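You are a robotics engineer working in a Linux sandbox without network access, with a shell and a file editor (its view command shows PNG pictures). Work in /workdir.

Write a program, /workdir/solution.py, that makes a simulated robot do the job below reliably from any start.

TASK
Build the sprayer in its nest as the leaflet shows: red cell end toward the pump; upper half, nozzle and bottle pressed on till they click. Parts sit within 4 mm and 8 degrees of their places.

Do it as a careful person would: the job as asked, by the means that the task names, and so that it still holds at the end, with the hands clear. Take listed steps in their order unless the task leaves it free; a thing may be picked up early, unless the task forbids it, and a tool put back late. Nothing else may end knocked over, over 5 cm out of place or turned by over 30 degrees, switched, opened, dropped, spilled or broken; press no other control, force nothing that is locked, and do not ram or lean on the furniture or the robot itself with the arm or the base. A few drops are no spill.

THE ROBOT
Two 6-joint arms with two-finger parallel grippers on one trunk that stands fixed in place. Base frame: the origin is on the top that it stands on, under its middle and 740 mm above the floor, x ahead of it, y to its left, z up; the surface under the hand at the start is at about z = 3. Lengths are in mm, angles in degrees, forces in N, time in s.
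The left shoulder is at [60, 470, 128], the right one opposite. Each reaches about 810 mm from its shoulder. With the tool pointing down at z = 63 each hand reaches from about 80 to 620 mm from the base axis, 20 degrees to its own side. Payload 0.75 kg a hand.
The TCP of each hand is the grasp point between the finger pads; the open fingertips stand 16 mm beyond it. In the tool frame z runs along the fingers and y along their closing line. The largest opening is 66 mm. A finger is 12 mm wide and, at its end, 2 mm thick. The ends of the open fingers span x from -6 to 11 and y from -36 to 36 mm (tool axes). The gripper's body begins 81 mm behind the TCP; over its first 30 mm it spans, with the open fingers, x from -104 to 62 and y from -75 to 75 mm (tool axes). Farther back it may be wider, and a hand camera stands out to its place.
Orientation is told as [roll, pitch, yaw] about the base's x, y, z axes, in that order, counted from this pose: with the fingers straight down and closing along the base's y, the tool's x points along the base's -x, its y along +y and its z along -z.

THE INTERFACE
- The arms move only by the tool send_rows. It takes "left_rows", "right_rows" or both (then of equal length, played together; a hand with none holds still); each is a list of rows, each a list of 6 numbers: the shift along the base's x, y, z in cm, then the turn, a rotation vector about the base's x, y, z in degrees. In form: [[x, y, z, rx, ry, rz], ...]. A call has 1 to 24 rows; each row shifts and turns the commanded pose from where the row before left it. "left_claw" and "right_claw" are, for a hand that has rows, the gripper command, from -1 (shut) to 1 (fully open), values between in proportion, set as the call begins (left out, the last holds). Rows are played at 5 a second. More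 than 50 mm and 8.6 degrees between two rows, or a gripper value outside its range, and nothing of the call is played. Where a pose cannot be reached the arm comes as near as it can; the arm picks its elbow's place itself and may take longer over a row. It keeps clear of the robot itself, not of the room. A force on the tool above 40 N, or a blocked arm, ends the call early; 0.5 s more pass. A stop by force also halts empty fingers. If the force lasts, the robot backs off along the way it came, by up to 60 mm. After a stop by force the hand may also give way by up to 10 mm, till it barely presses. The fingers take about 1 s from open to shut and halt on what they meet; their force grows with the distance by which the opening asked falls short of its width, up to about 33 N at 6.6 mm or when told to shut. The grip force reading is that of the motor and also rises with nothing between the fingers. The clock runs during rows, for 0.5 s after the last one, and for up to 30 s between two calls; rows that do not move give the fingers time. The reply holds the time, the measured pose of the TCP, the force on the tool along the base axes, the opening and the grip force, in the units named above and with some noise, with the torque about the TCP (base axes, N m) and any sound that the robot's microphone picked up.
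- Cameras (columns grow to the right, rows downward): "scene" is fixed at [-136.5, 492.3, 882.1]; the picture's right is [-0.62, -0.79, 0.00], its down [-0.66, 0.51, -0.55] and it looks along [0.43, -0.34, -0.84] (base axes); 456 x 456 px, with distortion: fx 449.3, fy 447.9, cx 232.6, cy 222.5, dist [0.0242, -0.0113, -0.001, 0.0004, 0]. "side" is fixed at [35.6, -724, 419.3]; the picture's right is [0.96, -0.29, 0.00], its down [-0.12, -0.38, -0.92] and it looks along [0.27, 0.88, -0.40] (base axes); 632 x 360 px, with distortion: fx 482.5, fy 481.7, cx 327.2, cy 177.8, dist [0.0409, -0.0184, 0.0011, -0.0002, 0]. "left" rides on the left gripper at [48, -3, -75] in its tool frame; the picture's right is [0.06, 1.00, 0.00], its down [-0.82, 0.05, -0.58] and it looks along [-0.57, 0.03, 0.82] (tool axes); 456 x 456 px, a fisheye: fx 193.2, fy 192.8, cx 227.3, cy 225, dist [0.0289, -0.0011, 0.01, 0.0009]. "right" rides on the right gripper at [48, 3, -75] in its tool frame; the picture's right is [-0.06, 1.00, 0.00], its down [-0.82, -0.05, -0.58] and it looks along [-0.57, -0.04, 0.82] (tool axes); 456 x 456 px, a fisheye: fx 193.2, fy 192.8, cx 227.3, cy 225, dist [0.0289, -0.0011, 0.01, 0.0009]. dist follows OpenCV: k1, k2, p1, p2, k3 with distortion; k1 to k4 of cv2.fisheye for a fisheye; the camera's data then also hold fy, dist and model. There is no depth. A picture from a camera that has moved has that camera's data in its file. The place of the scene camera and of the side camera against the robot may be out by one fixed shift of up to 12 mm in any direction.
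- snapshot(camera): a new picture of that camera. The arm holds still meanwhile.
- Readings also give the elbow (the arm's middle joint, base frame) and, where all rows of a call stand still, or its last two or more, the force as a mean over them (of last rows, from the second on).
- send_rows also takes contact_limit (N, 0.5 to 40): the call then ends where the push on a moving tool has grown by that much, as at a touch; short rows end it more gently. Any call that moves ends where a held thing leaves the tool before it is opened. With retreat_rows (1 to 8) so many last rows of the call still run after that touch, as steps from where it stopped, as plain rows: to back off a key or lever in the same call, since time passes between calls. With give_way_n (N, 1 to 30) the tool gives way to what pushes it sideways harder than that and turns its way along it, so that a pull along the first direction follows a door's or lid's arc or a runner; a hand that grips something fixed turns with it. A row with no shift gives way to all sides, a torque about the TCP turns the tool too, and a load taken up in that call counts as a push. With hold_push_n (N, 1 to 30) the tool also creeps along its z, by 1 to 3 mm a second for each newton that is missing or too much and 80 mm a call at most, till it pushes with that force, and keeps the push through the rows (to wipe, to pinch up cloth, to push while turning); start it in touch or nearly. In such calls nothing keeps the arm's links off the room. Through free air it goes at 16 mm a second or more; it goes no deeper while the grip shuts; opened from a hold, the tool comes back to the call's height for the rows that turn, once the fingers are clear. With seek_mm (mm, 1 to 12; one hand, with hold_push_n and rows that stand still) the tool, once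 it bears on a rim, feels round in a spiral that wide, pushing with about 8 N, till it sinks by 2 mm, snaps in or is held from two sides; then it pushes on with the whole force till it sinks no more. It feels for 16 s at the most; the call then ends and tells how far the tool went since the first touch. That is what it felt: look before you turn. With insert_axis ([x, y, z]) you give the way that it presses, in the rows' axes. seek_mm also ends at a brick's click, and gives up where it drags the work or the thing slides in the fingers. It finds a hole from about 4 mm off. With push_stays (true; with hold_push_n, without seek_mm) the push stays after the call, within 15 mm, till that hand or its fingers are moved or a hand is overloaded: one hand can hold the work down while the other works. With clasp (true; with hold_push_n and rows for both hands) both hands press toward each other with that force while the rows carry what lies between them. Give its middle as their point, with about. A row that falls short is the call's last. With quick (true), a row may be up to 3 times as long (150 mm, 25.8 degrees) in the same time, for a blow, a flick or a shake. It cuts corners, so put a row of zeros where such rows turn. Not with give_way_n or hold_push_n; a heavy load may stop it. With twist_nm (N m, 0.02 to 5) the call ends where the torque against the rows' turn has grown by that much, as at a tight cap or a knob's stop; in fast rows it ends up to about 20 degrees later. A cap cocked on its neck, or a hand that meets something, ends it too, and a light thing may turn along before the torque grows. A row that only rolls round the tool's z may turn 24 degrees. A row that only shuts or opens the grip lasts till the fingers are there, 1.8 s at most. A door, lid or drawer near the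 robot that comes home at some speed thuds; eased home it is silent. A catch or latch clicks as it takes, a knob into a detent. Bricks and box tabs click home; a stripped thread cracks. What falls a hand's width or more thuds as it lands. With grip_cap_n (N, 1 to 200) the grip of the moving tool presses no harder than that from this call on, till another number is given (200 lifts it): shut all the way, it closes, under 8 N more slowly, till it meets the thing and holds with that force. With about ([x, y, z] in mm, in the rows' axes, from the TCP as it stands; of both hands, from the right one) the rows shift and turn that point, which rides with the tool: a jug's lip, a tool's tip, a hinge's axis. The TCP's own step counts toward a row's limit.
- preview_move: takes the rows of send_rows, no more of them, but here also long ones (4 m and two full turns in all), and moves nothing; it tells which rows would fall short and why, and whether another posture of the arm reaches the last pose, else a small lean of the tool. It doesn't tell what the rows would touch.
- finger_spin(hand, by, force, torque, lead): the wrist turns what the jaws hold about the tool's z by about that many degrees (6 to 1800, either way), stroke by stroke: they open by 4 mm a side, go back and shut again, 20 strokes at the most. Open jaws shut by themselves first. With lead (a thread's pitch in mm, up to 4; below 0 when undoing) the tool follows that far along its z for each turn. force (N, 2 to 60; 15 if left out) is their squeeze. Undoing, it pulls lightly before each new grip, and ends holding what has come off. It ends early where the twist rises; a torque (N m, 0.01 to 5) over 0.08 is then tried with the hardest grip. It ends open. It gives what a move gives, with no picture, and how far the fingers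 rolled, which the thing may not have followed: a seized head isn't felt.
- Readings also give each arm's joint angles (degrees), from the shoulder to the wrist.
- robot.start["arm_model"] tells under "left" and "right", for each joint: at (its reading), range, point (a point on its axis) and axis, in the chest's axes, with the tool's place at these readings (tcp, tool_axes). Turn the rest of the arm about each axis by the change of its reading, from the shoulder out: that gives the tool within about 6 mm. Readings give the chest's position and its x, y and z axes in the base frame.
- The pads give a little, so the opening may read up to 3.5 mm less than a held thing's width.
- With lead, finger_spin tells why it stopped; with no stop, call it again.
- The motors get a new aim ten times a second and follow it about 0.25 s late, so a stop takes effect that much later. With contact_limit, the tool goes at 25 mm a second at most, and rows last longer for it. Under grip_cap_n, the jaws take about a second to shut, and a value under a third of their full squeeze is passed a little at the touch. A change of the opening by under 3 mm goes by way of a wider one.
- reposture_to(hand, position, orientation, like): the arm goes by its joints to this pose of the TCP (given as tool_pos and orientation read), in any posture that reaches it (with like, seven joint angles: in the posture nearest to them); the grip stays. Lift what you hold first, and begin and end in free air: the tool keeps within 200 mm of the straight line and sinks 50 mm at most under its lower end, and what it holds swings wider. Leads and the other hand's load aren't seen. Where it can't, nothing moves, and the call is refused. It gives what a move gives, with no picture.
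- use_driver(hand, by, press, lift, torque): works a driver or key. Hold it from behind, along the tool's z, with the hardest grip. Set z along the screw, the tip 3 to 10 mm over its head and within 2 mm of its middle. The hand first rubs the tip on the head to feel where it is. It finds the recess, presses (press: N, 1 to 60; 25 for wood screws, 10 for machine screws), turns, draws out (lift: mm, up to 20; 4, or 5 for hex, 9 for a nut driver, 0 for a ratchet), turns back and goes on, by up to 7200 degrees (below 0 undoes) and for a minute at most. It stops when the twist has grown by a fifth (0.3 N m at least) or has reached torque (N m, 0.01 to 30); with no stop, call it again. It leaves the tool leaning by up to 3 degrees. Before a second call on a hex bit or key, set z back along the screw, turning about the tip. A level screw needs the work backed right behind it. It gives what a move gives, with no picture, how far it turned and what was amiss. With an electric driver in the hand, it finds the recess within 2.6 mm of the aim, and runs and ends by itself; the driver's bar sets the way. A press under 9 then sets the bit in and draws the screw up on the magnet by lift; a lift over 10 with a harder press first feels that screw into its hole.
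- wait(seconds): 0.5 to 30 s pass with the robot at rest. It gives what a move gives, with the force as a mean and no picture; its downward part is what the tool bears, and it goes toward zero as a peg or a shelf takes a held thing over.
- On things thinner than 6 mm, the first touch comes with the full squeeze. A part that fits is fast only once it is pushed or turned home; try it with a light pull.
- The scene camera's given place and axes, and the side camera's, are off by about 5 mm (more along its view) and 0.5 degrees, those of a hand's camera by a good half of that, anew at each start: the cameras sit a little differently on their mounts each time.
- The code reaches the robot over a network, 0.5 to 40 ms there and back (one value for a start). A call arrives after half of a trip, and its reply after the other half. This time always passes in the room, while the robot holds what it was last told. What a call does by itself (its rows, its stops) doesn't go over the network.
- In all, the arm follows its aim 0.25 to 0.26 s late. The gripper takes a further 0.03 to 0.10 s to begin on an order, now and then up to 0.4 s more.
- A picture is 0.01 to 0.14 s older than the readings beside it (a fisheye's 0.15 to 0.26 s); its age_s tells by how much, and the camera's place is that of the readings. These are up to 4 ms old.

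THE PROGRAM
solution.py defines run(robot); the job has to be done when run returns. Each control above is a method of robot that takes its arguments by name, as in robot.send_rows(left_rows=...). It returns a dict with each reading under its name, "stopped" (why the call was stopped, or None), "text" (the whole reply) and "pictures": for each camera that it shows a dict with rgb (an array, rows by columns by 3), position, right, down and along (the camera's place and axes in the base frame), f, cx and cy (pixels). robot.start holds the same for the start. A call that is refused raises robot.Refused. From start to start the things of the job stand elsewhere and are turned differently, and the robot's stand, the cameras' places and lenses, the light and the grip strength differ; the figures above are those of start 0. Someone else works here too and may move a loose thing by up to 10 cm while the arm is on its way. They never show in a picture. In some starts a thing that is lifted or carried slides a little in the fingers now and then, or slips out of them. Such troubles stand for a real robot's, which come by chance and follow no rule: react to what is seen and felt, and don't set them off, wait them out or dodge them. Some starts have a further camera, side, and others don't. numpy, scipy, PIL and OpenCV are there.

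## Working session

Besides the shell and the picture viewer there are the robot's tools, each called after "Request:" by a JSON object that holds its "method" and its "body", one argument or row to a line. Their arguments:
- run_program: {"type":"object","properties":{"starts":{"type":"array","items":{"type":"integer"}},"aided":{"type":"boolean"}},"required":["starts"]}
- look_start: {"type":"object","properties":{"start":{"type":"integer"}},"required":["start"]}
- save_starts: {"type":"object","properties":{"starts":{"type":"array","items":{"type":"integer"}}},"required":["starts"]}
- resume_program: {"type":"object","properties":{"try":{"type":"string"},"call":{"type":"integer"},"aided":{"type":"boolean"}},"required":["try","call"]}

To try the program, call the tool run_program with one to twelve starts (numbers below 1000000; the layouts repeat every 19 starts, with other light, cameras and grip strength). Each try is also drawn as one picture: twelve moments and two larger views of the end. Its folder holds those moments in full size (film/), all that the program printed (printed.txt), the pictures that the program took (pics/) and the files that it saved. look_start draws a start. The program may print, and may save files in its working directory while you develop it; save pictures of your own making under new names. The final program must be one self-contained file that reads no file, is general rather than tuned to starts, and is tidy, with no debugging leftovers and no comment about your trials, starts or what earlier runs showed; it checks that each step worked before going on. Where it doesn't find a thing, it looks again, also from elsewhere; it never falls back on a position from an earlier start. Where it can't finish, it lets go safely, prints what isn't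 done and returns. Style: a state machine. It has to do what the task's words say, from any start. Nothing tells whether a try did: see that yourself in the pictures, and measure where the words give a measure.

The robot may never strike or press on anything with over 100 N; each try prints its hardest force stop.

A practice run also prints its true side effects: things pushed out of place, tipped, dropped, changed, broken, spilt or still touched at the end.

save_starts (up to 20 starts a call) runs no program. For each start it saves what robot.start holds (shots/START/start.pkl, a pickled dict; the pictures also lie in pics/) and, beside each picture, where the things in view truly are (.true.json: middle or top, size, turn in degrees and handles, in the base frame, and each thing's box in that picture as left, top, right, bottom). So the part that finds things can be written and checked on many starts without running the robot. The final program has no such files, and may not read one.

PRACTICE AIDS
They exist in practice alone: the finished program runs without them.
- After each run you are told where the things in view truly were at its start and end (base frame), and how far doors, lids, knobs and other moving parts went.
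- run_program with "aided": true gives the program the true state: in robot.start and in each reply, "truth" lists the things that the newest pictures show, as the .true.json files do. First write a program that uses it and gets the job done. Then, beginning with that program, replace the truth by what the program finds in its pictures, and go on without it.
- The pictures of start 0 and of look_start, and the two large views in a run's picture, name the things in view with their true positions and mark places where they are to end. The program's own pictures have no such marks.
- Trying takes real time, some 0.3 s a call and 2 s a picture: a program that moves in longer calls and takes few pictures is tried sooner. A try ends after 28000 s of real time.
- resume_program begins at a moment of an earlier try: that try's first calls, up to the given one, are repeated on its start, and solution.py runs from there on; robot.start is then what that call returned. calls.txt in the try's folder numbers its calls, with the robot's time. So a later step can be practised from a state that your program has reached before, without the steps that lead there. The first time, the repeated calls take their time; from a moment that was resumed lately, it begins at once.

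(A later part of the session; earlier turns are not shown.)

```bash
cd /workdir && cat src/f_*.py
```

```text
# ---------------------------------------------------------------- the workplace: looking, travelling, gripping

class Bench:
    """Both arms and what is known of the things on the table."""

    CRUISE, WALL, STAND = 95, 392, 55
    OUTLOOKS = [(0, 10), (-140, -50), (-160, -190), (20, -190), (20, -400), (-140, -330), (110, -90), (-130, 130), (-70, 280),
                (80, 250), (220, 300), (200, 440), (-70, 430), (-200, 280), (60, -540), (-120, -500)]
    NEAR_STAND = [(90, 0), (30, -150), (30, 150), (40, -300), (40, 300)]

    def __init__(self, robot):
        self.robot, self.world = robot, World()
        self.arms = [Arm(robot, side, self.world) for side in ('left', 'right')]
        self.nest = self.world.add('nest', NEST_AND_TRAY)
        self.things = {name: self.world.add(name, part.shape) for name, part in PARTS.items()}
        for name, thing in self.things.items():
            thing.part, thing.bite, thing.tried = PARTS[name], 0.0, []
            if thing.part.axis is not None:
                thing.freedom[3 + thing.part.axis] = 0
        self.lower, self.upper, self.cell, self.pump = [self.things[name] for name in ('lower half', 'upper half', 'cell', 'pump')]
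        self.cell.bed, self.lower.least = self.lower, 0.12
        self.seated, self.leaflet_end = [], 180

    # ---- seeing

    def calibrate(self, arm, view):
        """Find where the camera sits against the fingers."""
        best, fingers = (0.7, None), arm.fingers
        for start in np.vstack([np.zeros(3), 8 * np.eye(3), -8 * np.eye(3), box(-6, 6, -6, 6, -7, 7)]):
            self.world.suppose(fingers, frame(start), (3, 3, 4, 0.2, 0.2, 0.2), arm)
            best = max(best, (self.world.fit(view, arm, [fingers])[fingers][0], fingers.own), key=lambda option: option[0])
            if best[0] > 0.92:
                break
        if best[1] is not None:
            arm.mount = inv(best[1]) @ arm.mount
        self.world.suppose(fingers, np.eye(4), np.zeros(6), arm)
        view.pose = arm.pose() @ arm.mount
        return best[1] is not None

    def orient(self, arm, view, enough=0.8):
        """Find the nest afresh in a picture, and with it how far the arm's readings are out."""
        view.pose = arm.pose() @ arm.mount
        merit, pose = view.spot(self.nest.shape, frame(), self.blocker(view, [arm.fingers]), (-6, 7), 1)[0]
        memo, hints, known = self.world.memo(), {self.nest: inv(view.pose) @ pose}, self.nest.known
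        if not known:
            self.world.suppose(self.nest, frame(pose[:3, 3]), (40, 40, 0, 0, 0, 1))
        self.world.cov[arm.slot[:6], arm.slot[:6]] += 1
        found, visible = self.world.fit(view, arm, [self.nest], hints)[self.nest]
        dbg('   orient', arm.side, round(merit, 2), round(found, 2), round(visible, 2), self.nest.own[:2, 3])  #DEV
        if found > enough and visible > 0.15:
            return True
        self.world.recall(memo)
        self.nest.known = known
        return False

    def study(self, arm, view, *things):
        """Fit these things and the fixed ones to a picture; give those that it bears out, with their scores.

        The lower half is left as it was last seen when the upper half, which looks the same, is in question.
        """
        anchors = [self.nest] + [self.lower] * (self.lower in self.seated and self.upper not in things)
        fitted = [thing for thing in dict.fromkeys(anchors + list(things)) if thing.known]
        memo = self.world.memo()
        scores = self.world.fit(view, arm, fitted)
        if scores[self.nest][0] < 0.55 and scores[self.nest][1] > 0.22:
            self.world.recall(memo)
            self.orient(arm, view)
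            memo, scores = self.world.memo(), self.world.fit(view, arm, fitted)
        for thing in fitted[1:]:
            glimpsed = thing not in things and (scores[thing][1] < 0.25 or norm(thing.pose[:3, 3] - view.pose[:3, 3]) > 280)
            if glimpsed or scores[thing][0] > (0.75 if thing in things else 0.45):
                continue
            before, best, enough = memo, self.world.memo(), max(scores[thing][0] + 0.15, 0.6)
            for swing in (0, 6, -6, 12, -12, 19, -19, 26, -26, 34, -34):
                if swing and (not thing.holder or scores[thing][0] > 0.6):
                    break
                self.world.recall(before)
                if thing.holder:
                    self.world.loosen(thing, np.full(6, 3 if thing in (self.lower, self.upper) else 1))
                    self.world.hinge(thing, swing, 6)
                else:
                    self.world.loosen(thing, (5, 5, 4, 6, 6, 7) if thing in things else np.full(6, 3))
                wide, again = self.world.memo(), self.world.fit(view, arm, fitted)
                if again[thing][0] > enough:
                    dbg('   widened', thing.name, swing, np.round(scores[thing], 2), np.round(again[thing], 2))  #DEV
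                    memo, best, scores, enough = wide, self.world.memo(), again, again[thing][0]
            self.world.recall(best)
        dbg('   look', len(self.robot.log) - 1, arm.side[0], ' '.join('%s %.2f/%.2f' % (t.name, *scores[t]) for t in fitted if scores[t][1]))  #DEV
        self.robot.note(view)  #DEV
        seen = [thing for thing in fitted if scores[thing][0] > 0.45]
        if any(scores[thing][1] and thing not in seen for thing in fitted):
            self.world.recall(memo)
            self.world.fit(view, arm, seen)
        return {thing: scores[thing][0] for thing in seen if thing not in things or not self.mark(view, thing) < 0.3}

    def reverse(self, arm, view, thing, enough):
        """Believe that a part lies end for end, if its outline then scores more than this."""
        memo = self.world.memo()
        self.world.suppose(thing, moved(thing.pose, (0, 0, 0, 0, 0, 180)), np.full(6, 2))
        if self.world.fit(view, arm, [thing])[thing][0] > enough:
            return True
        self.world.recall(memo)
        return False

    def mark(self, view, thing):
        """How clearly a part shows what tells it from others and end from end; nan where that is hidden."""
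        if thing.part.mark is None or thing.holder or thing in self.seated:
            return np.nan
        return thing.part.mark(view, thing.pose, self.blocker(view, [arm.fingers for arm in self.arms]))

    def look(self, arm, *things):
        return self.study(arm, arm.snap(), *things)

    def blocker(self, view, things):
        """A test for which points in space are hidden by these things or by the leaflet, or lie off the table."""
        def blocked(points):
            x, y, _ = carry(inv(self.nest.own), points).T
            hidden = ((x > 175) & (y < self.leaflet_end - 20) & (y > -410) | (x > self.WALL + 25)) & self.nest.known
            for thing in things:
                back = inv(thing.pose)
                hidden |= (thing.shape.pierced(carry(back, view.pose[:3, 3]), carry(back, points), 1.5) < 1).any(1)
            return hidden
        return blocked

    def others(self, thing):
        return [other for other in self.things.values() if other.known and other is not thing and not other.holder]

    def relief(self, points, bodies):
        """The height of the highest of some (shape, pose) bodies, or of the table, under each point."""
        points = points * [1, 1, 0]
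        eye, height = points.mean(0) + [0, 0, 1e4], np.zeros(len(points))
        for shape, pose in bodies:
            back = inv(pose)
            height = np.maximum(height, 1e4 * (1 - shape.pierced(carry(back, eye), carry(back, points)).min(1)))
        return height

    def recognise(self, arm, view, thing, anywhere=False):
        """Try the likely poses of a part in a picture. If none holds, gives the best place for a closer look."""
        part, eye = thing.part, view.pose[:3, 3]
        blocked = self.blocker(view, [arm.fingers] + [other for other in self.others(thing) if not anywhere])
        heights = (3, 34) if anywhere and thing is self.upper else (3,)
        guesses = [(*guess, height) for height in heights for guess in view.spot(part.shape, raised(part.rest, height), blocked)]
        lead, last = None, thing.own
        for merit, pose, height in sorted(guesses, key=lambda guess: -guess[0])[:6]:
            if merit < 0.42:
                break
            lift = max(np.median(self.relief(carry(pose, part.shape.points), [(self.nest.shape, self.nest.own)])) - height, -3)
            pose = moved(pose, (eye - pose[:3, 3]) * lift / (eye[2] - pose[2, 3]))
            doubt = (8, 8, 1.5, 1, 1, 4) if thing in (self.lower, self.upper) else (4, 4, 4, 5, 5, 6)
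            doubt = np.maximum(doubt, 5 * anywhere)
            flips = (0, 180) if pose[:3, 0] @ last[:3, 0] > 0 else (180, 0)
            for flip in flips if part.axis is not None else (0,):
                memo = self.world.memo()
                self.world.suppose(thing, moved(pose, (0, 0, 0, 0, 0, flip)), doubt)
                found, visible = self.world.fit(view, arm, [thing])[thing]
                mark = self.mark(view, thing) if part.mark else 2
                dbg('   guess', len(self.robot.log) - 1, thing.name, '%.2f' % merit, thing.own[:3, 3].round(), round(heading(thing.own)), '%.2f/%.2f mark %.1f' % (found, visible, mark))  #DEV
                if found > 0.65 and visible > 0.6 and mark > 1 and norm(thing.own[:3, 3] - eye) < 1.35 * eye[2]:
                    self.bound_leaflet(thing)
                    return None
                if lead is None and found > 0.6 and not mark < 0.4:
                    lead = carry(thing.own, part.shape.points.mean(0))
                self.world.recall(memo)
        thing.known, thing.own = False, last
        return lead

    def bound_leaflet(self, thing):
        """The leaflet's stand cannot reach to where a housing half lies."""
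        x, y, _ = carry(inv(self.nest.own) @ thing.pose, thing.shape.points).T
        if thing in (self.lower, self.upper) and y.min() > 0:
            self.leaflet_end = (y[x > 205] + 10).min(initial=self.leaflet_end)

    def search(self, thing):
        """Look for a part where it was last seen, then all over the table, then once more from other angles.

        Gives the arm that saw it, or None.
        """
        last = carry(thing.own, thing.shape.points.mean(0))
        places = sorted((carry(self.nest.own, (x, y, 0)) for x, y in self.OUTLOOKS), key=lambda place: norm(place - last))
        places += [np.array([x, y, 0.0]) for x, y in self.NEAR_STAND]
        for distance, turn in ((220, 0), (190, 50)):
            queue, followed = [last] + places, []
            while queue:
                place = queue.pop(0)
                close = thing not in (self.lower, self.upper) and any(place is lead for lead in followed)
                arm, view = self.peer(place, 150 if close else distance, turn)
                if arm is None:
                    continue
                self.study(arm, view)
                for other in [other for other in self.things.values() if not other.known and other is not thing]:
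                    if other not in self.seated:
                        self.recognise(arm, view, other)
                lead = self.recognise(arm, view, thing)
                if not thing.known and (turn or place is last):
                    lead = self.recognise(arm, view, thing, anywhere=True)
                if thing.known:
                    return arm
                if lead is not None and len(followed) < 6 and all(norm(lead - old) > 30 for old in followed):
                    followed.append(lead)
                    queue.insert(0, lead)
        return None

    # ---- travelling

    def intrusion(self, points):
        """How deep points lie in the room of the leaflet behind the nest, of the wall, or of the robot's stand."""
        x, y, z = carry(inv(self.nest.own), points).T
        depth = np.min([x - 145 - 0.5 * z, self.leaflet_end - y, y + 430, 290 - z], 0)
        depth = np.maximum(depth, 3 * (points[:, 0] - self.nest.own[0, 3] - self.WALL)) * self.nest.known
        depth = np.maximum(depth, 5 * (np.where(z < 75, 65, 40) - np.hypot(points[:, 0].clip(0), points[:, 1])))
        for arm in self.arms:
            depth = np.maximum(depth, np.minimum(95 - norm(points[:, :2] - arm.pivots[0, :2]), 190 - z))
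        return max(depth.max(), 0)

    def cramped(self, tool, load=None):
        """How far the hand, and what it carries, would reach into room that is better left alone."""
        hand = carry(tool, HAND)
        points = hand if load is None else np.vstack([hand, carry(tool @ load.own, load.shape.points[::7])])
        return max(self.intrusion(points), 3 * (48 - hand[:, 2].min()))

    def above(self, arm, tool, height):
        """The posture over a pose at a height, drawn in toward the shoulder as far as the reach demands."""
        tool = raised(tool, max(height - tool[2, 3], 0))
        inward = np.r_[unit(arm.pivots[0, :2] - tool[:2, 3]), 0]
        for draw in range(0, 120, 8):
            q = arm.posture(moved(tool, inward * draw))
            if q is not None:
                return q
        return arm.posture(tool) if height <= tool[2, 3] else None

    def hover(self, arm, tool, stride, **options):
        """Go straight to a pose in free air, or as near to it as the reach allows."""
        goal = self.above(arm, tool, 0)
        arm.follow(arm.line(arm.q, arm.q if goal is None else goal, stride), **options)

    def travel(self, arm, tool, opening=None, alone=True):
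        """Go to a pose, or as nearly over it as the reach allows, by way of a safe height."""
        goal = self.above(arm, tool, 0)
        if goal is None:
            raise Trouble('a pose is out of the %s arm\'s reach' % arm.side)
        way, stops = gap(tool, arm.pose()), [arm.q, goal]
        if norm(way[:2]) > 25 or np.abs(goal - arm.q).max() > 15:
            if alone:
                self.make_way(arm)
            ends = [self.above(arm, end, self.CRUISE) for end in (arm.pose(), tool)]
            first, last = [stop if end is None else end for stop, end in zip(stops, ends)]
            stops = [arm.q, first, *self.detour(arm, first, last), last, goal]
        path = [q for a, b in zip(stops, stops[1:]) if b is goal or np.abs(a - b).max() > 0.3 for q in arm.line(a, b)]
        arm.follow(path, still=2, opening=opening)

    def detour(self, arm, first, last):
        """Postures to pass through, if the straight way is cramped."""
        def worst(*stops):
            return max(self.cramped(arm.chain(q)[0], arm.held) for a, b in zip(stops, stops[1:]) for q in arm.line(a, b, 60))

        def shifted(q, step):
            tool = moved(arm.chain(q)[0], step)
            return arm.solve(tool, q) if arm.posture(tool) is not None else None
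        best, enough = (worst(first, last), []), max(worst(first, first), worst(last, last)) + 3
        middle = arm.line(first, last)
        for step in ((0, 0, 90), (-70, 0, 40), (0, 70, 70), (-70, 70, 50), (70, 0, 70), (0, -70, 70), (-130, 0, 50)):
            for stops in ([middle[len(middle) // 2]], [first, last], [first], [last]):
                if best[0] <= enough:
                    return best[1]
                stops = [shifted(q, np.array(step)) for q in stops]
                if all(q is not None for q in stops):
                    best = min(best, (worst(first, *stops, last), stops), key=lambda option: option[0])
        if best[0] > enough: dbg('   CRAMPED WAY', best[0], enough)  #DEV
        return min(best, (worst(first, self.home(arm), last), [self.home(arm)]), key=lambda option: option[0])[1]

    def home(self, arm):
        return arm.posture(frame((250, 0.8 * arm.pivots[0, 1], 170)) @ DOWN)

    def send_home(self, arm):
        first = self.above(arm, arm.pose(), 130)
        first, last = arm.q if first is None else first, self.home(arm)
        stops = [arm.q, first, *self.detour(arm, first, last), last]
        arm.follow([q for a, b in zip(stops, stops[1:]) for q in arm.line(a, b)])

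    def mate(self, arm):
        return self.arms[arm is self.arms[0]]

    def make_way(self, arm):
        """Send the other arm to its own side."""
        other = self.mate(arm)
        if abs(other.pose()[1, 3]) < 0.6 * abs(other.pivots[0, 1]) or other.pose()[2, 3] < 130:
            self.send_home(other)

    def outlook(self, arm, point, distance, slant, lean, turn=0.0):
        """The tool pose that has the camera look at a point from its shoulder's side, or None if it can't be taken."""
        out = point[:2] - arm.pivots[0, :2]
        bearing = frame((*point[:2], 10), (0, 0, math.atan2(out[1], out[0]) / RAD + turn))
        tool = bearing @ spin(y=-lean) @ DOWN
        tool[:3, 3] = carry(bearing @ spin(y=-slant), (0, 0, distance)) - tool[:3, :3] @ arm.mount[:3, 3]
        return tool if tool[2, 3] > 70 and self.cramped(tool) < 5 and arm.posture(tool, 3) is not None else None

    def peer(self, point, distance, turn=0.0, wanted=0.0):
        """The arm that can look at a point on the table from most nearly the wanted slant, and its picture."""
        options = [(abs(slant - wanted) + norm(point[:2] - arm.pivots[0, :2]) / 30, arm, slant)
                   for arm in self.arms for slant in (0, 10, -10, 22, 30, 40, 50)]
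        for _, arm, slant in sorted(options, key=lambda option: option[0]):
            tool = self.outlook(arm, point, distance, slant, max(slant - 8, 0), turn)
            if tool is not None:
                self.travel(arm, tool, opening=66)
                return arm, arm.snap()
        return None, None

    def survey(self, point, turn, *things, slant=0.0):
        """Look at some things round a point from above; give those that the picture bears out."""
        arm, view = self.peer(point, 190 - slant, turn, slant)
        return self.study(arm, view, *things) if arm else {}

    def post_lookout(self, arm, housing):
        """Bring the other arm to where it sees the housing from beside this one, and give it; None if it can't."""
        other = self.mate(arm)
        point = carry(housing, (-30, 60 * np.sign(other.pivots[0, 1]), 0))
        for slant, distance in ((32, 210), (38, 230), (45, 250), (50, 300)):
            tool = self.outlook(other, point, distance, slant, slant)
            if tool is not None:
                mine, theirs = [carry(pose, np.vstack([HAND, box(0, 0, -40, 40, 16, 16)])) for pose in (arm.pose(), tool)]
                across = unit((mine.mean(0) - theirs.mean(0)) * [1, 1, 0])
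                if (mine @ across).min() - (theirs @ across).max() > 20:
                    self.travel(other, tool, opening=66, alone=False)
                    return other
        return None

    # ---- gripping

    def stubbed(self, thing, pose, grip, hold):
        """How deep the open fingers would go into the table or into what lies beside a part."""
        half, levels = grip.width / 2, ((15.4, (-2, 3, 8), 2.6), (7, (-7, 2, 12), 8), (0, (-10, 1, 13), 11))
        fingers = [[x, side * y, z] for side in (-1, 1) for z, xs, thick in levels
                   for x in xs for y in (half + 1.5, half + grip.room, half + grip.room + thick)]
        fingers = carry(pose @ hold, fingers)
        bodies = [(other.shape, other.pose) for other in self.others(thing) + [self.nest] if other not in self.seated]
        walled = self.lower in self.seated and self.relief(pose[None, :3, 3], [(LOWER, self.lower.pose)])[0] > 0
        return max((self.relief(fingers, bodies) + 1 - fingers[:, 2]).max(), bool(walled and thing.part.drop) * (grip.room - 4))

    def plan(self, thing, start, target):
        """The least awkward way to take a thing from a pose to another: its cost, and the arm, the grip, the tool's pose
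        in the thing's frame and how far round a round thing the hand comes. Ways like those that have failed cost more.
        """
        part, best = thing.part, (12, None)
        rolls = [(np.eye(4), 0)] + [(frame(turn=np.eye(3)[part.axis] * angle), 4) for angle in (20, -20) if part.axis is not None]
        options = [(cost + extra, grip, hold, roll) for grip in part.grips for hold, cost in grip.tools() for roll, extra in rolls]
        back = np.zeros(3) if part.entry is None else -part.entry * part.free
        beside = [target @ frame(part.ledge[0])] if part.ledge else []
        for cost, grip, hold, roll in sorted(options, key=lambda option: option[0]):
            if cost < best[0]:
                cost += (self.cramped(start @ roll @ hold) + self.cramped(target @ hold)) / 4
            if cost < best[0]:
                cost += min(self.stubbed(thing, start @ roll, grip, hold), 8)
            approaches = raised(start @ roll, 20), raised(target @ frame(back), part.free)
            for arm in self.arms if cost < best[0] else ():
                postures = [arm.posture(pose @ hold, 3) for pose in (start @ roll, target, *beside)]
                if all(q is not None for q in postures) and all(arm.posture(pose @ hold, 1) is not None for pose in approaches):
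                    total = cost + sum(max(50 - q[2], 0) / 20 + max(q[2] - 132, 0) / 5 + abs(q[5]) / 1000 for q in postures[:2])
                    total += max(46 - min(q[2] for q in postures[1:]), 0) / 2 * (part.entry is None)
                    total += sum(2 for q in postures[:2] for old in thing.tried if np.abs(q - old).max() < 8)
                    best = min(best, (total, (arm, grip, hold, roll)), key=lambda option: option[0])
        if best[1] and start is thing.own: dbg('   plan', thing.name, round(best[0], 1), best[1][0].side, best[1][1].point, best[1][1].room, 'lean', round(math.acos(min(1, -(start @ best[1][2])[2, 2])) / RAD), 'roll', gap(best[1][3], np.eye(4))[3:].sum().round())  #DEV
        return best

    def pinch(self, thing, arm, grip, hold, roll):
        """Close the fingers on a thing, looking at it on the way down."""
        def over(back):
            return thing.pose @ hold @ frame((0, 0, thing.bite - back))

        def sight():
            view = arm.snap()
            score = self.study(arm, view, thing).get(thing)
            if not score:
                thing.known = False
                raise Trouble('the %s is not where it was' % thing.name)
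            if thing.part.entry is not None and self.reverse(arm, view, thing, score + 0.08):
                raise Trouble('the %s lies the other way round' % thing.name)
        top = thing.shape.points[:, 2].max() - grip.point[2] + grip.bite
        thing.own = thing.own @ roll
        thing.tried.append(arm.posture(thing.pose @ hold))
        self.travel(arm, over(top + 30), opening=grip.width + 2 * grip.room)
        self.world.loosen(thing, (2, 2, 0.3, 0.3, 0.3, 2))
        sight()
        arm.go(over(top + 4), 15, still=2)
        sight()
        arm.settle(over(top + 4), 1.2)
        for back in np.linspace(top + 4, 0, math.ceil((top + 4) / 8) + 1)[1:]:
            if arm.force[2] > 14:
                raise Trouble('a finger meets something beside the %s' % thing.name)
            arm.go(over(back), 6, still=1, learn=0.3 * (back == 0))
        arm.settle(over(0), 0.9, (0.7, 0.7, 1, 0.3, 0.3, 0.3), 5)
        arm.ease(9, opening=0)
        own = inv(arm.pose()) @ thing.pose
        dbg('   gripped', thing.name, arm.opening, gap(own, inv(hold)).round(1))  #DEV
        if not grip.width - 4 < arm.opening < grip.width + 1.8:
            thing.bite = np.clip(thing.bite + (1 if arm.opening < grip.width else -1), -1.5, 1.5)
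            arm.play([], 6, opening=grip.width + 2 * grip.room)
            raise Trouble('the fingers did not close on the %s' % thing.name)
        own[1, 3] -= carry(own, grip.point)[1]
        self.world.suppose(thing, own, (1.5, 1.5, 1.5, 2, 2, 2), arm)
        arm.held, arm.grip, arm.hold = thing, grip, inv(own)
        thing.tried.pop()

    def watch(self, arm, lookout=None):
        """See how the held part lies in the fingers, with the hand's own camera or with the other one.

        A white part need not stand out against the housing.
        """
        thing = arm.held
        self.world.loosen(thing, (0.4, 0.4, 0.4, 1, 1, 0.7) if lookout else np.full(6, 0.3))
        self.world.hinge(thing, 0, 1)
        may_blend = thing.part.ledge and norm(thing.pose[:2, 3] - self.lower.pose[:2, 3]) < 115
        if arm.opening < arm.grip.width - 4.2 or not (thing in self.look(lookout or arm, thing) or may_blend):
            raise Trouble('the %s does not lie in the fingers as it should' % thing.name)
        if self.dangles(arm):
            raise Trouble('the %s has swung in the fingers' % thing.name)

    def dangles(self, arm):
        """Whether the held part has swung so far between the pads that it has to be taken afresh."""
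        swing = gap(inv(arm.held.own), arm.hold)[3:] * arm.held.freedom[3:]
        return not (arm.held.part.drop or arm.held.part.ledge) and norm(swing) > 14

    def carriage(self, arm):
        """The tool's pose in the held part's frame when that is put down; a dangling part rights itself as it lands."""
        return arm.hold if self.dangles(arm) else inv(arm.held.own)

    def point_at(self, point, first):
        """Bring shut fingertips to 8 mm over a point in the lower half's frame. Gives the arm; None if neither reaches."""
        holds = [frame(point, (0, 0, yaw)) @ DOWN @ frame(-FINGERTIP) for yaw in (0, 45, -45, 90, -90)]
        for hold in holds:
            for arm in (first, self.mate(first)):
                tool = self.lower.pose @ hold
                if arm.posture(tool, 5) is not None and not self.cramped(tool):
                    self.travel(arm, raised(tool, 25), opening=0)
                    arm.play([], 4)
                    self.jostle()
                    self.look(arm)
                    tool = self.lower.pose @ hold
                    arm.go(moved(tool, arm.sweep(9)), 8, still=2)
                    arm.settle(moved(tool, arm.sweep(8)), 1.2)
                    return arm
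        return None

    def jostle(self, slide=1.0):
        """Allow for the housing having slid in the nest at a touch."""
        self.world.loosen(self.lower, (slide, slide, 0.1, 0.1, 0.1, 0.5))

    def let_go(self, arm, room=4.0):
        """Stop pressing, open the fingers a little and draw the hand back."""
        if arm.held and not arm.held.part.drop:
            arm.ease()
        if arm.held:
            self.world.suppose(arm.held, arm.held.pose, (1.5, 1.5, 2, 2, 2, 2))
        arm.held = None
        arm.play([], 7, opening=arm.opening + 1 + 2 * room)
        self.hover(arm, arm.pose() @ frame((0, 0, -12)), 5, learn=0)
        self.hover(arm, arm.pose() @ frame((0, 0, -25)), 15, still=4, opening=66)
```

```bash
cd /workdir && sed -n 1,300p src/g_*.py
```

```text
# ---------------------------------------------------------------- the job

class Job(Bench):
    """The state machine. Each state is a method that gives the next one, or raises Trouble."""

    PATIENCE, GROOVE = 11, 2.2

    def __init__(self, robot):
        super().__init__(robot)
        self.thing, self.arm, self.parking = self.nest, None, None
        self.stocked = [thing for thing in self.things.values() if thing.part.stock is not None]
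        self.setbacks = dict.fromkeys(self.world.things, 0)
        self.inspected, self.verdicts, self.done = False, {}, False
        self.nudges, self.turns, self.centrings = 0, 0, 0

    def run(self, state=None):
        state = state or self.take_bearings
        while state:
            dbg('STATE', state.__name__, self.thing.name, 'call', len(self.robot.log) - 1)  #DEV
            checkpoint(self, state.__name__)  #DEV
            try:
                state = state()
            except (Trouble, self.robot.Refused) as trouble:
                print('Setback:', trouble)
                dbg('SETBACK', trouble)  #DEV
                self.setbacks[self.thing] += 1
                onward = self.recover if self.setbacks[self.thing] <= self.PATIENCE else self.give_up
                state = {self.give_up: self.withdraw, self.withdraw: None}.get(state, onward)

    # ---- where things belong

    def target(self, thing):
        housing = self.lower.pose if self.lower in self.seated and thing is not self.lower else self.nest.pose @ HOUSING_IN_NEST
        return housing @ thing.part.seat

    def offset(self, thing):
        """How far a part is from its place, along and about its own axes."""
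        return gap(inv(self.target(thing)) @ thing.pose, np.eye(4)) * thing.freedom

    def sits(self, thing, aside, proud, askew):
        """Whether the pictures put a part this near to its place."""
        off = self.offset(thing)
        dbg('   offset', thing.name, off.round(1), self.robot.rel(thing.name))  #DEV
        return norm(off[:2]) < aside and off[2] < proud and norm(off[3:]) < askew

    def latches(self):
        """The seated parts that should each have given one click."""
        return [thing for thing in self.seated if thing is self.upper or thing.part.entry is not None]

    def book(self, thing):
        """Count a part as seated."""
        self.seated.append(thing)
        if thing is self.lower:
            thing.freedom = np.array([1, 1, 0, 0, 0, 1.0])
            self.world.suppose(thing, frame((*thing.own[:2, 3], HOUSING_IN_NEST[2, 3]), (0, 0, heading(thing.own))), np.ones(6))
        if thing is self.upper:
            self.upper.known, self.lower.shape = False, CLOSED

    def unbook(self, thing):
        """Count a part as lying loose about its seat."""
        self.seated.remove(thing)
        if thing is self.lower:
            thing.freedom, self.verdicts = np.ones(6), {}
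        if thing is self.upper:
            self.lower.shape = LOWER
        self.world.suppose(thing, self.target(thing), np.full(6, 2))

    def miss(self, *things):
        """Count parts that are not seen in their seats as lost."""
        for self.thing in things:
            self.unbook(self.thing)
            self.thing.known = False
        raise Trouble('the %s has left its seat' % self.thing.name)

    def patch(self, thing, pose, margin):
        """Points that cover the ground under a thing and a margin round it."""
        low, high = thing.shape.points.min(0) - margin, thing.shape.points.max(0) + margin
        spread = [np.linspace(low[k], high[k], int((high[k] - low[k]) / 6) + 2) for k in range(3)]
        grid = np.stack(np.meshgrid(*spread), -1).reshape(-1, 3)
        return np.unique((carry(pose, grid) * [1, 1, 0] / 6).round(), axis=0) * 6

    def in_the_way(self, thing):
        return self.relief(self.patch(thing, thing.pose, 20), [(LOWER, self.target(self.lower))]).max() > 0

    def free_places(self, thing, aside=0):
        """Poses in which a part can be put down on level ground, clear of everything else; the nearest first.

        There is also room for a hand that leans over this far to the part's left.
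        """
        bodies = [(other.shape, other.pose) for other in self.others(thing) + [self.nest]] + [(LOWER, self.target(self.lower))]
        spots = [carry(self.nest.own, (x, y, 0)) for x in range(-200, 261, 25) for y in range(-150, 451, 25)]
        spots.sort(key=lambda spot: norm(spot - self.nest.own[:3, 3]) + 0.5 * norm(spot - thing.pose[:3, 3])
                   + 2 * max(230 - norm(spot), 0))
        aim = heading(self.target(thing))
        for spot in spots:
            if np.ptp(self.relief(spot + box(-18, 18, -18, 18, 0, 0), bodies)) < 0.5:
                for yaw in (aim, aim + 90, aim - 90, heading(thing.pose)):
                    pose = frame(spot, (0, 0, yaw)) @ thing.part.rest
                    points = self.patch(thing, pose, 22)
                    ground = self.relief(points, bodies)
                    tallest = self.relief(points + aside * pose[:3, 1], bodies).max()
                    if np.ptp(ground) < 0.5 and ground[0] < 10 and tallest < 14 and not self.intrusion(points):
                        yield raised(pose, ground[0])

    def relay(self, thing, roll=0):
        """The best free place to put a part down at, rolled that far, on its way to its seat: cost, way there and pose."""
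        best = 12, None, None
        for number, pose in enumerate(itertools.islice(self.free_places(thing, -1.6 * roll), 60)):
            onward = self.plan(thing, pose, self.target(thing))[0] + number / 30
            if onward < best[0]:
                cost, way = self.plan(thing, thing.pose, pose @ spin(x=roll))
                best = min(best, (cost + onward, way, pose), key=lambda option: option[0])
            if best[0] < 1 + number / 8:
                break
        return best

    def place_within_reach(self, arm):
        """A free place that the arm can reach with what it holds, or None; a nozzle or bottle goes back on the tray."""
        part = arm.held.part
        cradle = [] if part.entry is None else [self.nest.own @ part.stock]
        poses = itertools.chain(cradle, itertools.islice(self.free_places(arm.held), 200))
        tools = ((pose, pose @ self.carriage(arm)) for pose in poses)
        return next((pose for pose, tool in tools if arm.posture(tool, 3) is not None and self.cramped(tool) < 20), None)

    # ---- steps that several states share

    def holding(self, height, shift=(0, 0, 0)):
        """The tool pose that has the held part at a height over its place, shifted along its own axes."""
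        return raised(self.target(self.thing) @ frame(shift), height) @ inv(self.thing.own)

    def run_up(self, thing, back, height=0.3, aside=0.0):
        """The tool pose that has a held nozzle or bottle this far short of its place, slewed to clear the robot's stand."""
        entry = thing.part.entry
        tip, shift = entry * (thing.shape.points @ entry).max(), np.cross((0, 0, aside), entry) - entry * back + (0, 0, height)
        for slew in sorted(range(-20, 21), key=abs):
            pose = self.target(thing) @ frame(tip + shift, (0, 0, slew)) @ frame(-tip)
            if norm(carry(pose, thing.shape.points)[:, :2]).min() > self.STAND:
                break
        return pose @ inv(thing.own)

    def pick_up(self, way):
        self.arm = way[0]
        self.pinch(self.thing, *way)
        self.nudges, self.verdicts = 0, {}
        self.rise(self.arm)
        self.watch(self.arm)

    def rise(self, arm):
        """Lift the hand; a nozzle or bottle that is on the sprayer is first drawn off it."""
        thing = arm.held
        if thing and thing.part.entry is not None and norm(self.offset(thing)[:3]) < thing.part.free - 4:
            self.draw_off(arm)
        self.hover(arm, raised(arm.pose(), 10), 4, learn=0)
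        self.hover(arm, raised(arm.pose(), max(70 - arm.pose()[2, 3], 0)), 15, still=2)

    def draw_off(self, arm):
        """Take the held nozzle or bottle back along its way on, till it is clear."""
        part = arm.held.part
        if self.offset(arm.held)[:3] @ part.entry > -10:
            arm.go(self.run_up(arm.held, 12), 3, learn=0)
        arm.go(self.run_up(arm.held, part.free), 4, still=2, learn=0.3)

    def thrust(self, aside):
        """Line the held nozzle or bottle up and move it along its way on, till it clicks, is blocked or strays."""
        arm, thing, part = self.arm, self.thing, self.thing.part
        arm.settle(self.run_up(thing, part.free, aside=aside), 0.6, (1, 1, 1, 0.4, 0.4, 0.4))
        self.sits(thing, 0, 0, 0)  #DEV
        way, idle, free_sag = self.target(thing)[:3, :3] @ part.entry, None, arm.sag
        for back in np.r_[np.linspace(part.free, 3, round(part.free / 3))[1:], 1:-22:-2]:
            arm.go(self.run_up(thing, back, aside=aside), 5, still=2 + int(back < 2), learn=0.4 * (back > 2))
            dbg('   push', self.offset(thing).round(1), arm.force.round(1))  #DEV
            idle, ahead = arm.force if idle is None else idle, self.offset(thing)[:3] @ part.entry
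            stray = norm(np.cross(gap(self.run_up(thing, -ahead, aside=aside), arm.pose())[:3], way))
            if (idle - arm.force) @ way > 13 or ahead > 8 or stray > 4.6 or self.world.clicks != len(self.latches()):
                break
        arm.sag = free_sag
        self.jostle(2.5)

    def tap(self, shift, lookout=None):
        """Line the held part up over its seat and lower it till it touches. It must not hide its groove from the camera."""
        arm, thing, ledge = self.arm, self.thing, self.thing.part.ledge
        weight, height = (1, 1, 0.25, *[0.2 if ledge else 1.3] * 3), 7 if ledge else 8
        if self.offset(thing)[2] < thing.part.free - 2:
            arm.go(raised(arm.pose(), thing.part.free + 2 - self.offset(thing)[2]), 5, still=1, learn=0)
        arm.go(self.holding(thing.part.free, (*ledge[0][:2], shift[2]) if ledge else shift), 8, still=2)
        self.watch(arm, lookout)
        if ledge:
            arm.go(self.holding(thing.part.free, shift), 5, still=2, learn=0.3)
        else:
            arm.settle(self.holding(thing.part.free, shift), 1.5, weight)
            arm.go(moved(self.holding(0, shift), arm.sweep(height)), 5, still=2, learn=0.3)
            self.watch(arm, lookout)
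        arm.settle(moved(self.holding(0, shift), arm.sweep(height)), 0.5 if ledge else 0.6, weight)
        arm.touch_down(max(self.offset(thing)[2], height) + 10, 5)
        self.jostle()

    def bring(self, shift=(0, 0, 0)):
        """Carry the held part to just over its seat."""
        self.travel(self.arm, self.holding(self.thing.part.free + 22, shift))
        lookout = self.post_lookout(self.arm, self.target(self.thing)) if self.thing is self.upper else None
        if lookout:
            self.world.loosen(self.thing, np.full(6, 1.5))
        self.watch(self.arm, lookout)
        self.hover(self.arm, self.holding(self.thing.part.free + 9, np.divide(shift, 2)), 12, still=2)
        return lookout

    def seating(self):
        """The state that takes the held part on."""
        part = self.thing.part
        if self.parking is not None:
            return self.park
        if self.thing is self.upper:
            return self.close
        return self.push if part.entry is not None else self.slot if part.ledge else self.bed if part.drop else self.lay

    # ---- states

    def take_bearings(self):
        """Calibrate both hand cameras on their fingers and on the nest."""
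        views = {}
        for arm in self.arms:
            arm.sync()
            for _ in range(4):
                views[arm] = arm.snap()
                if self.calibrate(arm, views[arm]):
                    break
                arm.go(moved(arm.pose(), (-30, 0, 0)), still=3, opening=66)
            else:
                views[arm] = arm.snap()
        for arm in reversed(self.arms):
            inward = -np.sign(arm.pivots[0, 1])
            for y, enough in ((-130, 0.87), (0, 0.82), (-250, 0.75), (100, 0.7), (None, 0.65)):
                if self.orient(arm, views[arm], enough) or y is None:
                    break
                self.travel(arm, frame((self.nest.own[0, 3] + 20 if self.nest.known else 240, inward * y, 200)) @ DOWN)
                views[arm] = arm.snap()
        if not self.nest.known:
            raise Trouble('the nest was not found')
        for thing in self.things.values():
            thing.own = self.nest.own @ frame((0, 280 * (thing in (self.lower, self.upper)), 0))
        return self.choose

    def choose(self):
        """Take the leaflet's next part; but first clear the nest, and look the inside over before it is closed."""
        for thing in self.stocked:
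            self.world.suppose(thing, self.nest.own @ thing.part.stock, (1, 1, 0.3, 0.5, 0.5, 1))
        if self.world.clicks < len(self.latches()):
            return self.press
        todo = [thing for thing in self.things.values() if thing not in self.seated]
        if not todo:
            return self.review
        self.thing, self.parking = todo[0], None
        if self.thing is self.upper and not self.inspected:
            return self.find if not self.upper.known else self.move_aside if self.in_the_way(self.upper) else self.inspect
        if self.thing is self.lower and self.lower.known:
            for thing in (self.cell, self.pump, self.upper):
                if thing not in self.seated and (not thing.known or self.in_the_way(thing)):
                    self.thing = thing
                    return self.move_aside if thing.known else self.find
        return self.find if not self.thing.known else self.unroll if self.thing is self.pump else self.fetch

    def find(self):
        """Find the part; a lower half, cell or pump that lies about its seat may not have to be taken up again."""
        thing, self.arm = self.thing, self.search(self.thing)
        if self.arm is None:
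            print('The %s was not found.' % thing.name)
            return self.give_up
        unchecked = (thing is self.lower or self.lower in self.seated and thing.part.drop) and thing not in self.verdicts
        return self.check if unchecked and self.sits(thing, 6, 9, 16) else self.choose

    def unroll(self):
        """See how far the pump has rolled about its axis; if it has, pick it up to be set down one facet further back."""
        pump, rolls, merits = self.pump, np.arange(-150, 181, 30), np.zeros(12)
        for spot in ((55, 45, 0), (55, -45, 0), (90, 0, 0)):
            arm, view = self.peer(carry(pump.pose, spot), 140)
            if arm and pump in self.study(arm, view, pump):
                merits += [pipes(view, pump.pose @ spin(x=roll), self.blocker(view, [arm.fingers])) for roll in rolls]
            dbg('   rolls', merits.round().astype(int), self.robot.rel('pump'))  #DEV
            if np.diff(np.sort(merits))[-1] > 35:
                break
        if merits.max() > merits[rolls == 0] + 20 and self.turns < 12:
            back = -30 * np.sign(rolls[merits.argmax()])
            _, way, self.parking = self.relay(pump, back)
            if way:
                self.pick_up(way)
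                pump.own, self.turns = pump.own @ spin(x=-back), self.turns + 1
                return self.park
        return self.fetch

    def fetch(self):
        """Pick the part up for its seat."""
        thing = self.thing
        self.stocked = [other for other in self.stocked if other is not thing]
        cost, way = self.plan(thing, thing.pose, self.target(thing))
        if cost > 5 and thing.part.entry is None and self.relay(thing)[0] + 2 < min(cost, 11):
            return self.move_aside
        if way is None:
            thing.known = False
```

```bash
cd /workdir && sed -n 301,600p src/g_*.py; cat dev/devlog.py
```

```text
            raise Trouble('the %s lies where no hand can take it' % thing.name)
        self.pick_up(way)
        return self.seating()

    def move_aside(self):
        """Pick the part up for a free place from which it can go on to its seat."""
        _, way, self.parking = self.relay(self.thing)
        if way is None:
            self.thing.known = False
            raise Trouble('the %s cannot be moved to a free place' % self.thing.name)
        self.pick_up(way)
        return self.park

    def park(self):
        """Put the held part down at its free place."""
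        arm, thing = self.arm, self.thing

        def tool(height):
            return raised(self.parking, height) @ self.carriage(arm)
        self.travel(arm, tool(65 if self.dangles(arm) else 30))
        self.look(arm, thing)
        arm.go(tool(8), 8, still=2)
        arm.settle(tool(7), 1.5)
        arm.touch_down(25, 3)
        self.let_go(arm)
        self.world.suppose(thing, self.parking, (2, 2, 1, 1, 1, 2))
        return self.choose

    def lay(self):
        """Lower the lower half into the nest; where it does not go down, lift it, look and try again."""
        shift = np.zeros(3)
        self.bring()
        for _ in range(4):
            self.tap(shift)
            self.watch(self.arm)
            if self.sits(self.lower, 5, 6.5, 4):
                return self.release
            shift[:2] = np.clip(shift[:2] - 0.4 * self.offset(self.lower)[:2], -2, 2)
        raise Trouble('the lower half does not go down into the nest')

    def close(self):
        """Lower the upper half on to the lower one, under the other hand's camera, till it sinks over the plates.

        Seen end on, the half seems a little nearer than it is.
        """
        lookout = self.bring()
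        aim = np.array([-0.6, 0.3 + (1.5 * np.sign(lookout.pivots[0, 1]) if lookout else 0), 0])
        self.inspected, shift = False, aim.copy()
        for attempt, probe in enumerate(np.outer((0, 0, -1.5, 1.3, -3, -1), (0, 1, 0))):
            self.tap(shift + probe, lookout)
            if self.world.clicks > 0:
                return self.release
            self.watch(self.arm, lookout)
            if self.sits(self.upper, 4 + norm(probe), 4.7 if attempt < 5 else 8, 4):
                return self.release
            shift[:2] = np.clip(shift + 0.5 * (aim + probe - self.offset(self.upper)[:3]), aim - 2, aim + 2)[:2]
        raise Trouble('the upper half does not go down on the lower one')

    def bed(self):
        """Lower the cell or pump as far into its bed as the fingers can go, and let it settle."""
        arm, part = self.arm, self.thing.part
        self.bring()
        arm.go(self.holding(part.free), 8, still=2)
        self.watch(arm)
        arm.go(self.holding(part.drop + 1), 4, still=2, learn=0.3)
        self.watch(arm)
        arm.settle(self.holding(part.drop), 0.55, (1, 1, 0.4, 0.2, 0.2, 0.3))
        self.let_go(arm, 1.5)
        return self.check

    def nudge(self):
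        """Push a cell or pump whose end has come to rest on a rim along its bed, till it drops in."""
        thing, off = self.thing, self.offset(self.thing)
        self.nudges += 1
        length, _, radius = thing.shape.points.max(0)
        high_end = np.sign(off[0] - off[4])
        start = carry(thing.part.seat, (high_end * (length + 14), off[1], radius + 2.5))
        arm = self.point_at(start, self.arm)
        if arm:
            self.arm, tool = arm, moved(arm.pose(), carry(self.lower.pose, start) - carry(arm.pose(), FINGERTIP))
            arm.go(tool, 4, still=1, learn=0.3)
            arm.settle(tool, 1, (0.5, 0.5, 1, 0.3, 0.3, 0.3))
            arm.go(moved(tool, -14 * high_end * self.target(thing)[:3, 0]), 2, still=2, learn=0)
            arm.ease()
            self.hover(arm, raised(arm.pose(), 10), 4, learn=0)
            self.hover(arm, raised(arm.pose(), 25), 15, still=4, opening=66)
        return self.check

    def slot(self):
        """Set the collar or a plate into its groove. Its height there is felt against that on the ground beside it."""
        arm, thing = self.arm, self.thing
        beside, step = thing.part.ledge
        across = unit(np.array(beside))
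        self.bring(13 * across)
        for _ in range(2):
            self.tap(np.add(beside, (0, 0, 2)))
            if self.offset(thing)[2] < step + 2.5:
                break
        on_ledge, before, shift = arm.q, arm.q, 0.7 * across * np.sign(across @ thing.part.seat[:3, 3])

        def height(q):
            return (arm.pose(q) @ thing.own)[2, 3]
        for attempt, probe in enumerate(np.outer((0, 0, -1.3, 1.3, 0), across)):
            shift[2] = np.clip(height(on_ledge) - step - self.target(thing)[2, 3], -2.5, 4)
            self.tap(shift + probe)
            self.watch(arm)
            proud, sunk = height(arm.q) - height(on_ledge) + step, height(before) - height(arm.q)
            dbg('   felt', round(proud, 2), round(sunk, 2))  #DEV
            off = self.offset(thing)[:3]
            signs = [abs(proud) < 0.8, attempt > 0 and abs(sunk - self.GROOVE) < 0.75, abs(off @ across) < 1.2, off[2] < 2.3]
            if self.sits(thing, 3.2, 8, 10) and sum(signs) > 1 and (attempt or abs(proud) < 1.3):
                return self.release
            before = arm.q
            shift[:2] = np.clip(shift + 0.45 * (probe - off), -3, 3)[:2]
        raise Trouble('the %s does not go down into its groove' % thing.name)

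    def push(self):
        """Push the held nozzle or bottle on till it clicks; one that meets a rim is drawn back and lined up again."""
        arm, thing, part = self.arm, self.thing, self.thing.part
        self.travel(arm, self.run_up(thing, part.free, 30))
        self.watch(arm)
        self.hover(arm, self.run_up(thing, part.free, 10), 10, still=2)
        self.watch(arm)
        arm.settle(self.run_up(thing, part.free, 8), 1)
        for probe in (0, 1.5, -1.5):
            self.draw_off(arm)
            if self.world.clicks == len(self.latches()):
                self.watch(arm)
                self.thrust(probe)
            if self.world.clicks > len(self.latches()):
                return self.release
            if self.world.clicks < len(self.latches()):
                raise Trouble('a latch has come undone')
        raise Trouble('the %s does not click' % thing.name)

    def release(self):
        """Let go of a part that is in its place."""
        self.let_go(self.arm)
        return self.check

    def check(self):
        """See that the part that was let go lies in its seat. A click is proof enough."""
        thing = self.thing
        self.jostle()
        self.world.suppose(thing, self.target(thing), (2.5, 2.5, 3, 6, 6, 4) if thing.part.drop else np.full(6, 2))
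        if thing is self.upper or thing.part.entry is not None:
            self.book(thing)
            return self.press if thing is self.upper else self.choose
        limits = (5, 4, 2.6) if thing is self.lower else (4.2, 2.7, 7) if thing.part.drop else (3.5, 3, 7)
        seen = self.look(self.arm, thing) if thing is not self.lower else {}
        for turn, enough in ((0, 0.8 if thing.part.ledge else 1), (40, 0.6), (-40, 0.6), (None, 0.55)):
            if seen.get(thing, 0) > enough and self.sits(thing, *limits):
                self.book(thing)
                self.verdicts[thing] = True
                return self.choose if self.lower in seen else self.inspect
            if turn is not None:
                seen = self.survey(carry(thing.pose, thing.shape.points.mean(0)), turn, thing, slant=22 * bool(thing.part.drop))
        thing.known = thing in seen
        if thing.known and thing.part.drop and self.nudges < 2 and self.sits(thing, 6, 9, 16):
            return self.nudge
        self.verdicts[thing] = False
        raise Trouble('the %s does not lie in its seat' % thing.name)

    def inspect(self):
        """See that the lower half still lies in the nest and, before it is closed, that all parts still lie in it."""
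        closing, housing_seen = self.thing is self.upper, False
        doubted = [thing for thing in self.seated if closing and thing is not self.lower and not self.verdicts.get(thing)]
        for turn, y in ((0, 10), (40, -50), (-40, 60)):
            for thing in doubted:
                self.world.suppose(thing, self.target(thing), np.full(6, 1.5))
            seen = self.survey(carry(self.lower.pose, (-35, y, 0)), turn, *doubted)
            if seen.get(self.lower, 0) > 0.55:
                housing_seen = True
                doubted = [thing for thing in doubted if not (seen.get(thing, 0) > 0.55 and self.sits(thing, 4.5, 3.5, 8))]
                if not doubted:
                    self.inspected = closing
                    return self.choose
        return self.miss(*doubted if housing_seen else [self.lower])

    def press(self):
        """Press the upper half home with shut fingertips, for more rounds if it clicks but springs back.

        If a click is still missing then, the last latch is done over.
        """
        self.thing, before, takes = self.upper, self.world.clicks, False
        for number, point in enumerate(3 * PRESS_POINTS):
            arm = self.point_at(point, self.arm) if takes or number < len(PRESS_POINTS) else None
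            if arm:
                self.arm = arm
                arm.touch_down(18, 16)
                takes |= self.world.clicks > before
                self.hover(arm, raised(arm.pose(), 25), 8, learn=0)
                if self.world.clicks >= min(before + 1, len(self.latches())):
                    return self.choose
        self.thing = self.latches()[-1]
        self.unbook(self.thing)
        raise Trouble('the %s has not clicked' % self.thing.name)

    def review(self):
        """Look the finished sprayer over."""
        outer = [self.things['nozzle'], self.things['bottle']]
        doubted = list(outer)
        for turn in (0, 40, -40):
            self.jostle(1.5)
            for thing in outer:
                self.world.suppose(thing, self.target(thing), np.full(6, 1.5))
            seen = self.survey(carry(self.lower.pose, (-40, -30, 0)), turn, *outer)
            doubted = [thing for thing in doubted if not (thing in seen and self.sits(thing, 4, 4, 8))]
            if not doubted:
                self.done = self.sits(self.lower, 4, 1, 2.5)
                return self.withdraw if self.sits(self.lower, 1.5, 1, 2.5) or self.centrings > 1 else self.centre
        print('The %s has clicked, but is not seen in its place.' % doubted[0].name)
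        return self.withdraw

    def centre(self):
        """Bring the sprayer to the middle of the nest's play, by closing the fingers where its handle belongs."""
        self.thing, self.centrings = self.lower, self.centrings + 1
        way = self.plan(self.upper, self.target(self.lower), self.target(self.lower))[1]
        if way is None:
            return self.withdraw
        arm, grip, hold, _ = way

        def over(height):
            return raised(self.target(self.lower), height) @ hold
        self.travel(arm, over(40), opening=grip.width + 2 * grip.room)
        self.look(arm)
        arm.go(over(14), 10, still=2)
        self.look(arm)
        arm.go(over(0), 5, still=2, learn=0.3)
        arm.settle(over(0), 0.6, (1, 1, 0.6, 0.6, 0.6, 1.2))
        arm.play([], 8, opening=grip.width - 5)
        self.let_go(arm)
        return self.choose

    def recover(self):
        """Get the hands free of whatever went wrong, and go on from what is left."""
        for arm in self.arms:
            arm.play([], 3)
            if arm.held and arm.opening < arm.grip.width - 4.2:
                self.world.suppose(arm.held, arm.held.pose, np.ones(6))
                arm.held.known, arm.held = False, None
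            if arm.held and self.world.clicks > len(self.latches()):
                return self.release
            if arm.pose()[2, 3] < 65:
                self.rise(arm)
        if not self.nest.known:
            return self.take_bearings
        self.jostle(2.5 * (self.lower in self.seated))
        if not (self.arm and self.arm.held):
            inner = self.lower in self.seated and (self.thing.part.drop or self.thing.part.ledge)
            return self.inspect if inner else self.choose
        undone = self.world.clicks < len(self.latches()) or self.thing is self.upper and not self.inspected
        if self.parking is None and (undone or self.dangles(self.arm) or self.setbacks[self.thing] % 3 == 0):
            self.parking = self.place_within_reach(self.arm)
            if self.thing is self.lower:
                self.cell.known = self.pump.known = False
        return self.seating()

    def give_up(self):
        """Put down what is held."""
        for arm in self.arms:
            if arm.held and self.world.clicks <= len(self.latches()):
                self.rise(arm)
                self.arm, self.thing, self.parking = arm, arm.held, self.place_within_reach(arm)
                if self.parking is not None:
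                    self.park()
        return self.withdraw

    def withdraw(self):
        """Say what is not done, let go and take both hands away."""
        todo = [name for name, thing in self.things.items() if thing not in self.seated]
        print('The sprayer is built.' if self.done else 'Not done: ' + (', '.join(todo) or 'not all parts hold or sit well'))
        for arm in self.arms:
            if arm.held:
                arm.touch_down(120, 3)
                self.let_go(arm)
        for arm in self.arms:
            self.send_home(arm)
        return None

import pickle, os, time, glob, sys, traceback
np.set_printoptions(precision=2, suppress=True, linewidth=200)
DBG = [None]
def dbg(*a):
    if DBG[0] is None: print(*a)
    elif DBG[0]: print(*a, file=DBG[0]); DBG[0].flush()
class Log:
    def __init__(s, robot):
        s._r = robot; s.start = robot.start; s.Refused = robot.Refused; s.log = [('start', {}, s._strip(robot.start))]; s.marks = {}; s.cps = {}
    def _strip(s, r):
        r = dict(r); r['pictures'] = {c: dict(p) for c, p in r.get('pictures', {}).items()}; return r
    def __getattr__(s, name):
        def f(**kw):
            r = getattr(s._r, name)(**kw); s.log.append((name, kw, s._strip(r))); return r
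        return f
    def note(s, view): s.marks[len(s.log) - 1] = (view.marks, view.pose.copy())
    def truth(s, name=None):
        T = {}
        for l in s.log:
            for t in (l[2] or {}).get('truth', []): T[t['name']] = t
        return T if name is None else T.get(TRUE[name])
    def rel(s, name):
        x = s.truth(name)
        return '' if not x else ('T %s %s %s %s' % (x['centre'], x['yaw'], x['tilt'], x['foot_top_z'])).replace('.0', '')
    def save(s):
        pickle.dump(s.log, open('log.pkl', 'wb')); pickle.dump(s.marks, open('marks.pkl', 'wb')); pickle.dump(s.cps, open('cps.pkl', 'wb'))
TRUE = {'lower half': 'lower housing half', 'upper half': 'upper housing half', 'cell': 'purple battery cell', 'pump': 'sprayer pump', 'collar': 'flanged bottle collar', 'muzzle plate': 'muzzle plate', 'switch panel': 'black-keyed switch panel', 'nozzle': 'spray nozzle', 'bottle': 'sprayer bottle'}
ARMKEYS = ('q', 'aim', 'sag', 'error', 'mount', 'told_mount', 'opening', 'force', 'hold')
def _enc(b, v):
    if isinstance(v, Thing): return ('T', v.name)
    if isinstance(v, Arm): return ('A', v.side)
    if isinstance(v, list): return ('L', [_enc(b, x) for x in v])
    if isinstance(v, dict): return ('D', [(_enc(b, k), _enc(b, x)) for k, x in v.items()])
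    return ('V', v.copy() if isinstance(v, np.ndarray) else v)
def _dec(b, e):
    k, v = e
    if k == 'T': return next(t for t in b.world.things if t.name == v)
    if k == 'A': return next(a for a in b.arms if a.side == v)
    if k == 'L': return [_dec(b, x) for x in v]
    if k == 'D': return {_dec(b, p): _dec(b, q) for p, q in v}
    return v
def checkpoint(b, tag):
    if not hasattr(b.robot, 'cps'): return
    b.robot.cps[len(b.robot.log) - 1] = dict(tag=tag, cov=b.world.cov.copy(), clicks=b.world.clicks,
        things=[_enc(b, {k: v for k, v in t.__dict__.items() if k not in ('shape', 'part', 'slot')}) for t in b.world.things], closed=b.lower.shape is CLOSED,
        job=_enc(b, {k: v for k, v in b.__dict__.items() if k not in ('robot', 'world', 'arms', 'things')}),
        arms=[({k: getattr(a, k) for k in ARMKEYS}, a.held and (a.held.name, dict(a.grip.__dict__))) for a in b.arms])
def restore(b, d):
    b.world.cov = d['cov'].copy(); b.world.clicks = d['clicks']; b.__dict__.update(_dec(b, d['job']))
    for t, e in zip(b.world.things, d['things']): t.__dict__.update(_dec(b, e))
    b.lower.shape = CLOSED if d['closed'] else LOWER
    for a, (v, held) in zip(b.arms, d['arms']):
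        a.__dict__.update(v); a.fingers.shape = finger_shape(a.opening)
        if held: a.held = b.things[held[0]]; a.grip = Grip((0, 0, 0), 1); a.grip.__dict__.update(held[1]); a.grip.point = np.array(a.grip.point); a.hold = inv(a.held.own) if a.hold is None else a.hold
    return getattr(b, d['tag'].replace('tamp', 'nudge'))
def true_pose(name, x):
    c = np.array(x['centre'], float); yaw = x['yaw']
    if 'half' in name: return frame((c[0], c[1], 20.6 if 'lower' in name else 0), (0, 0, yaw + 90)) @ frame((58.5, 0, 0)) @ spin(y=-2.45 if 'lower' in name else 0)
    if name == 'cell': return frame(c, (0, 0, yaw + 90))
    if name == 'pump': return frame(c, (0, 0, yaw)) @ frame((-17, 0, 0))
RESUME = None
def run(robot):
    robot = Log(robot); DBG[0] = open('dbg.txt', 'w'); t0 = time.time(); c0 = time.process_time()
    try:
        state = None
        if RESUME:
            d = glob.glob('/workdir/runs/' + RESUME[0])[0]; now = robot.start; old = pickle.load(open(d + '/log.pkl', 'rb')); robot.start = old[0][2]
            robot.log = old[:RESUME[1] + 1]; job = Job(robot); state = restore(job, pickle.load(open(d + '/cps.pkl', 'rb'))[RESUME[1]])
        else: job = Job(robot)
        (experiment(job) if 'experiment' in globals() else job.run(state))
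    except Exception:
        dbg(traceback.format_exc()); print(traceback.format_exc()[-300:])
    finally:
        dbg('END calls', len(robot.log), 'real', round(time.time() - t0), 'cpu', round(time.process_time() - c0)); robot.save()
```

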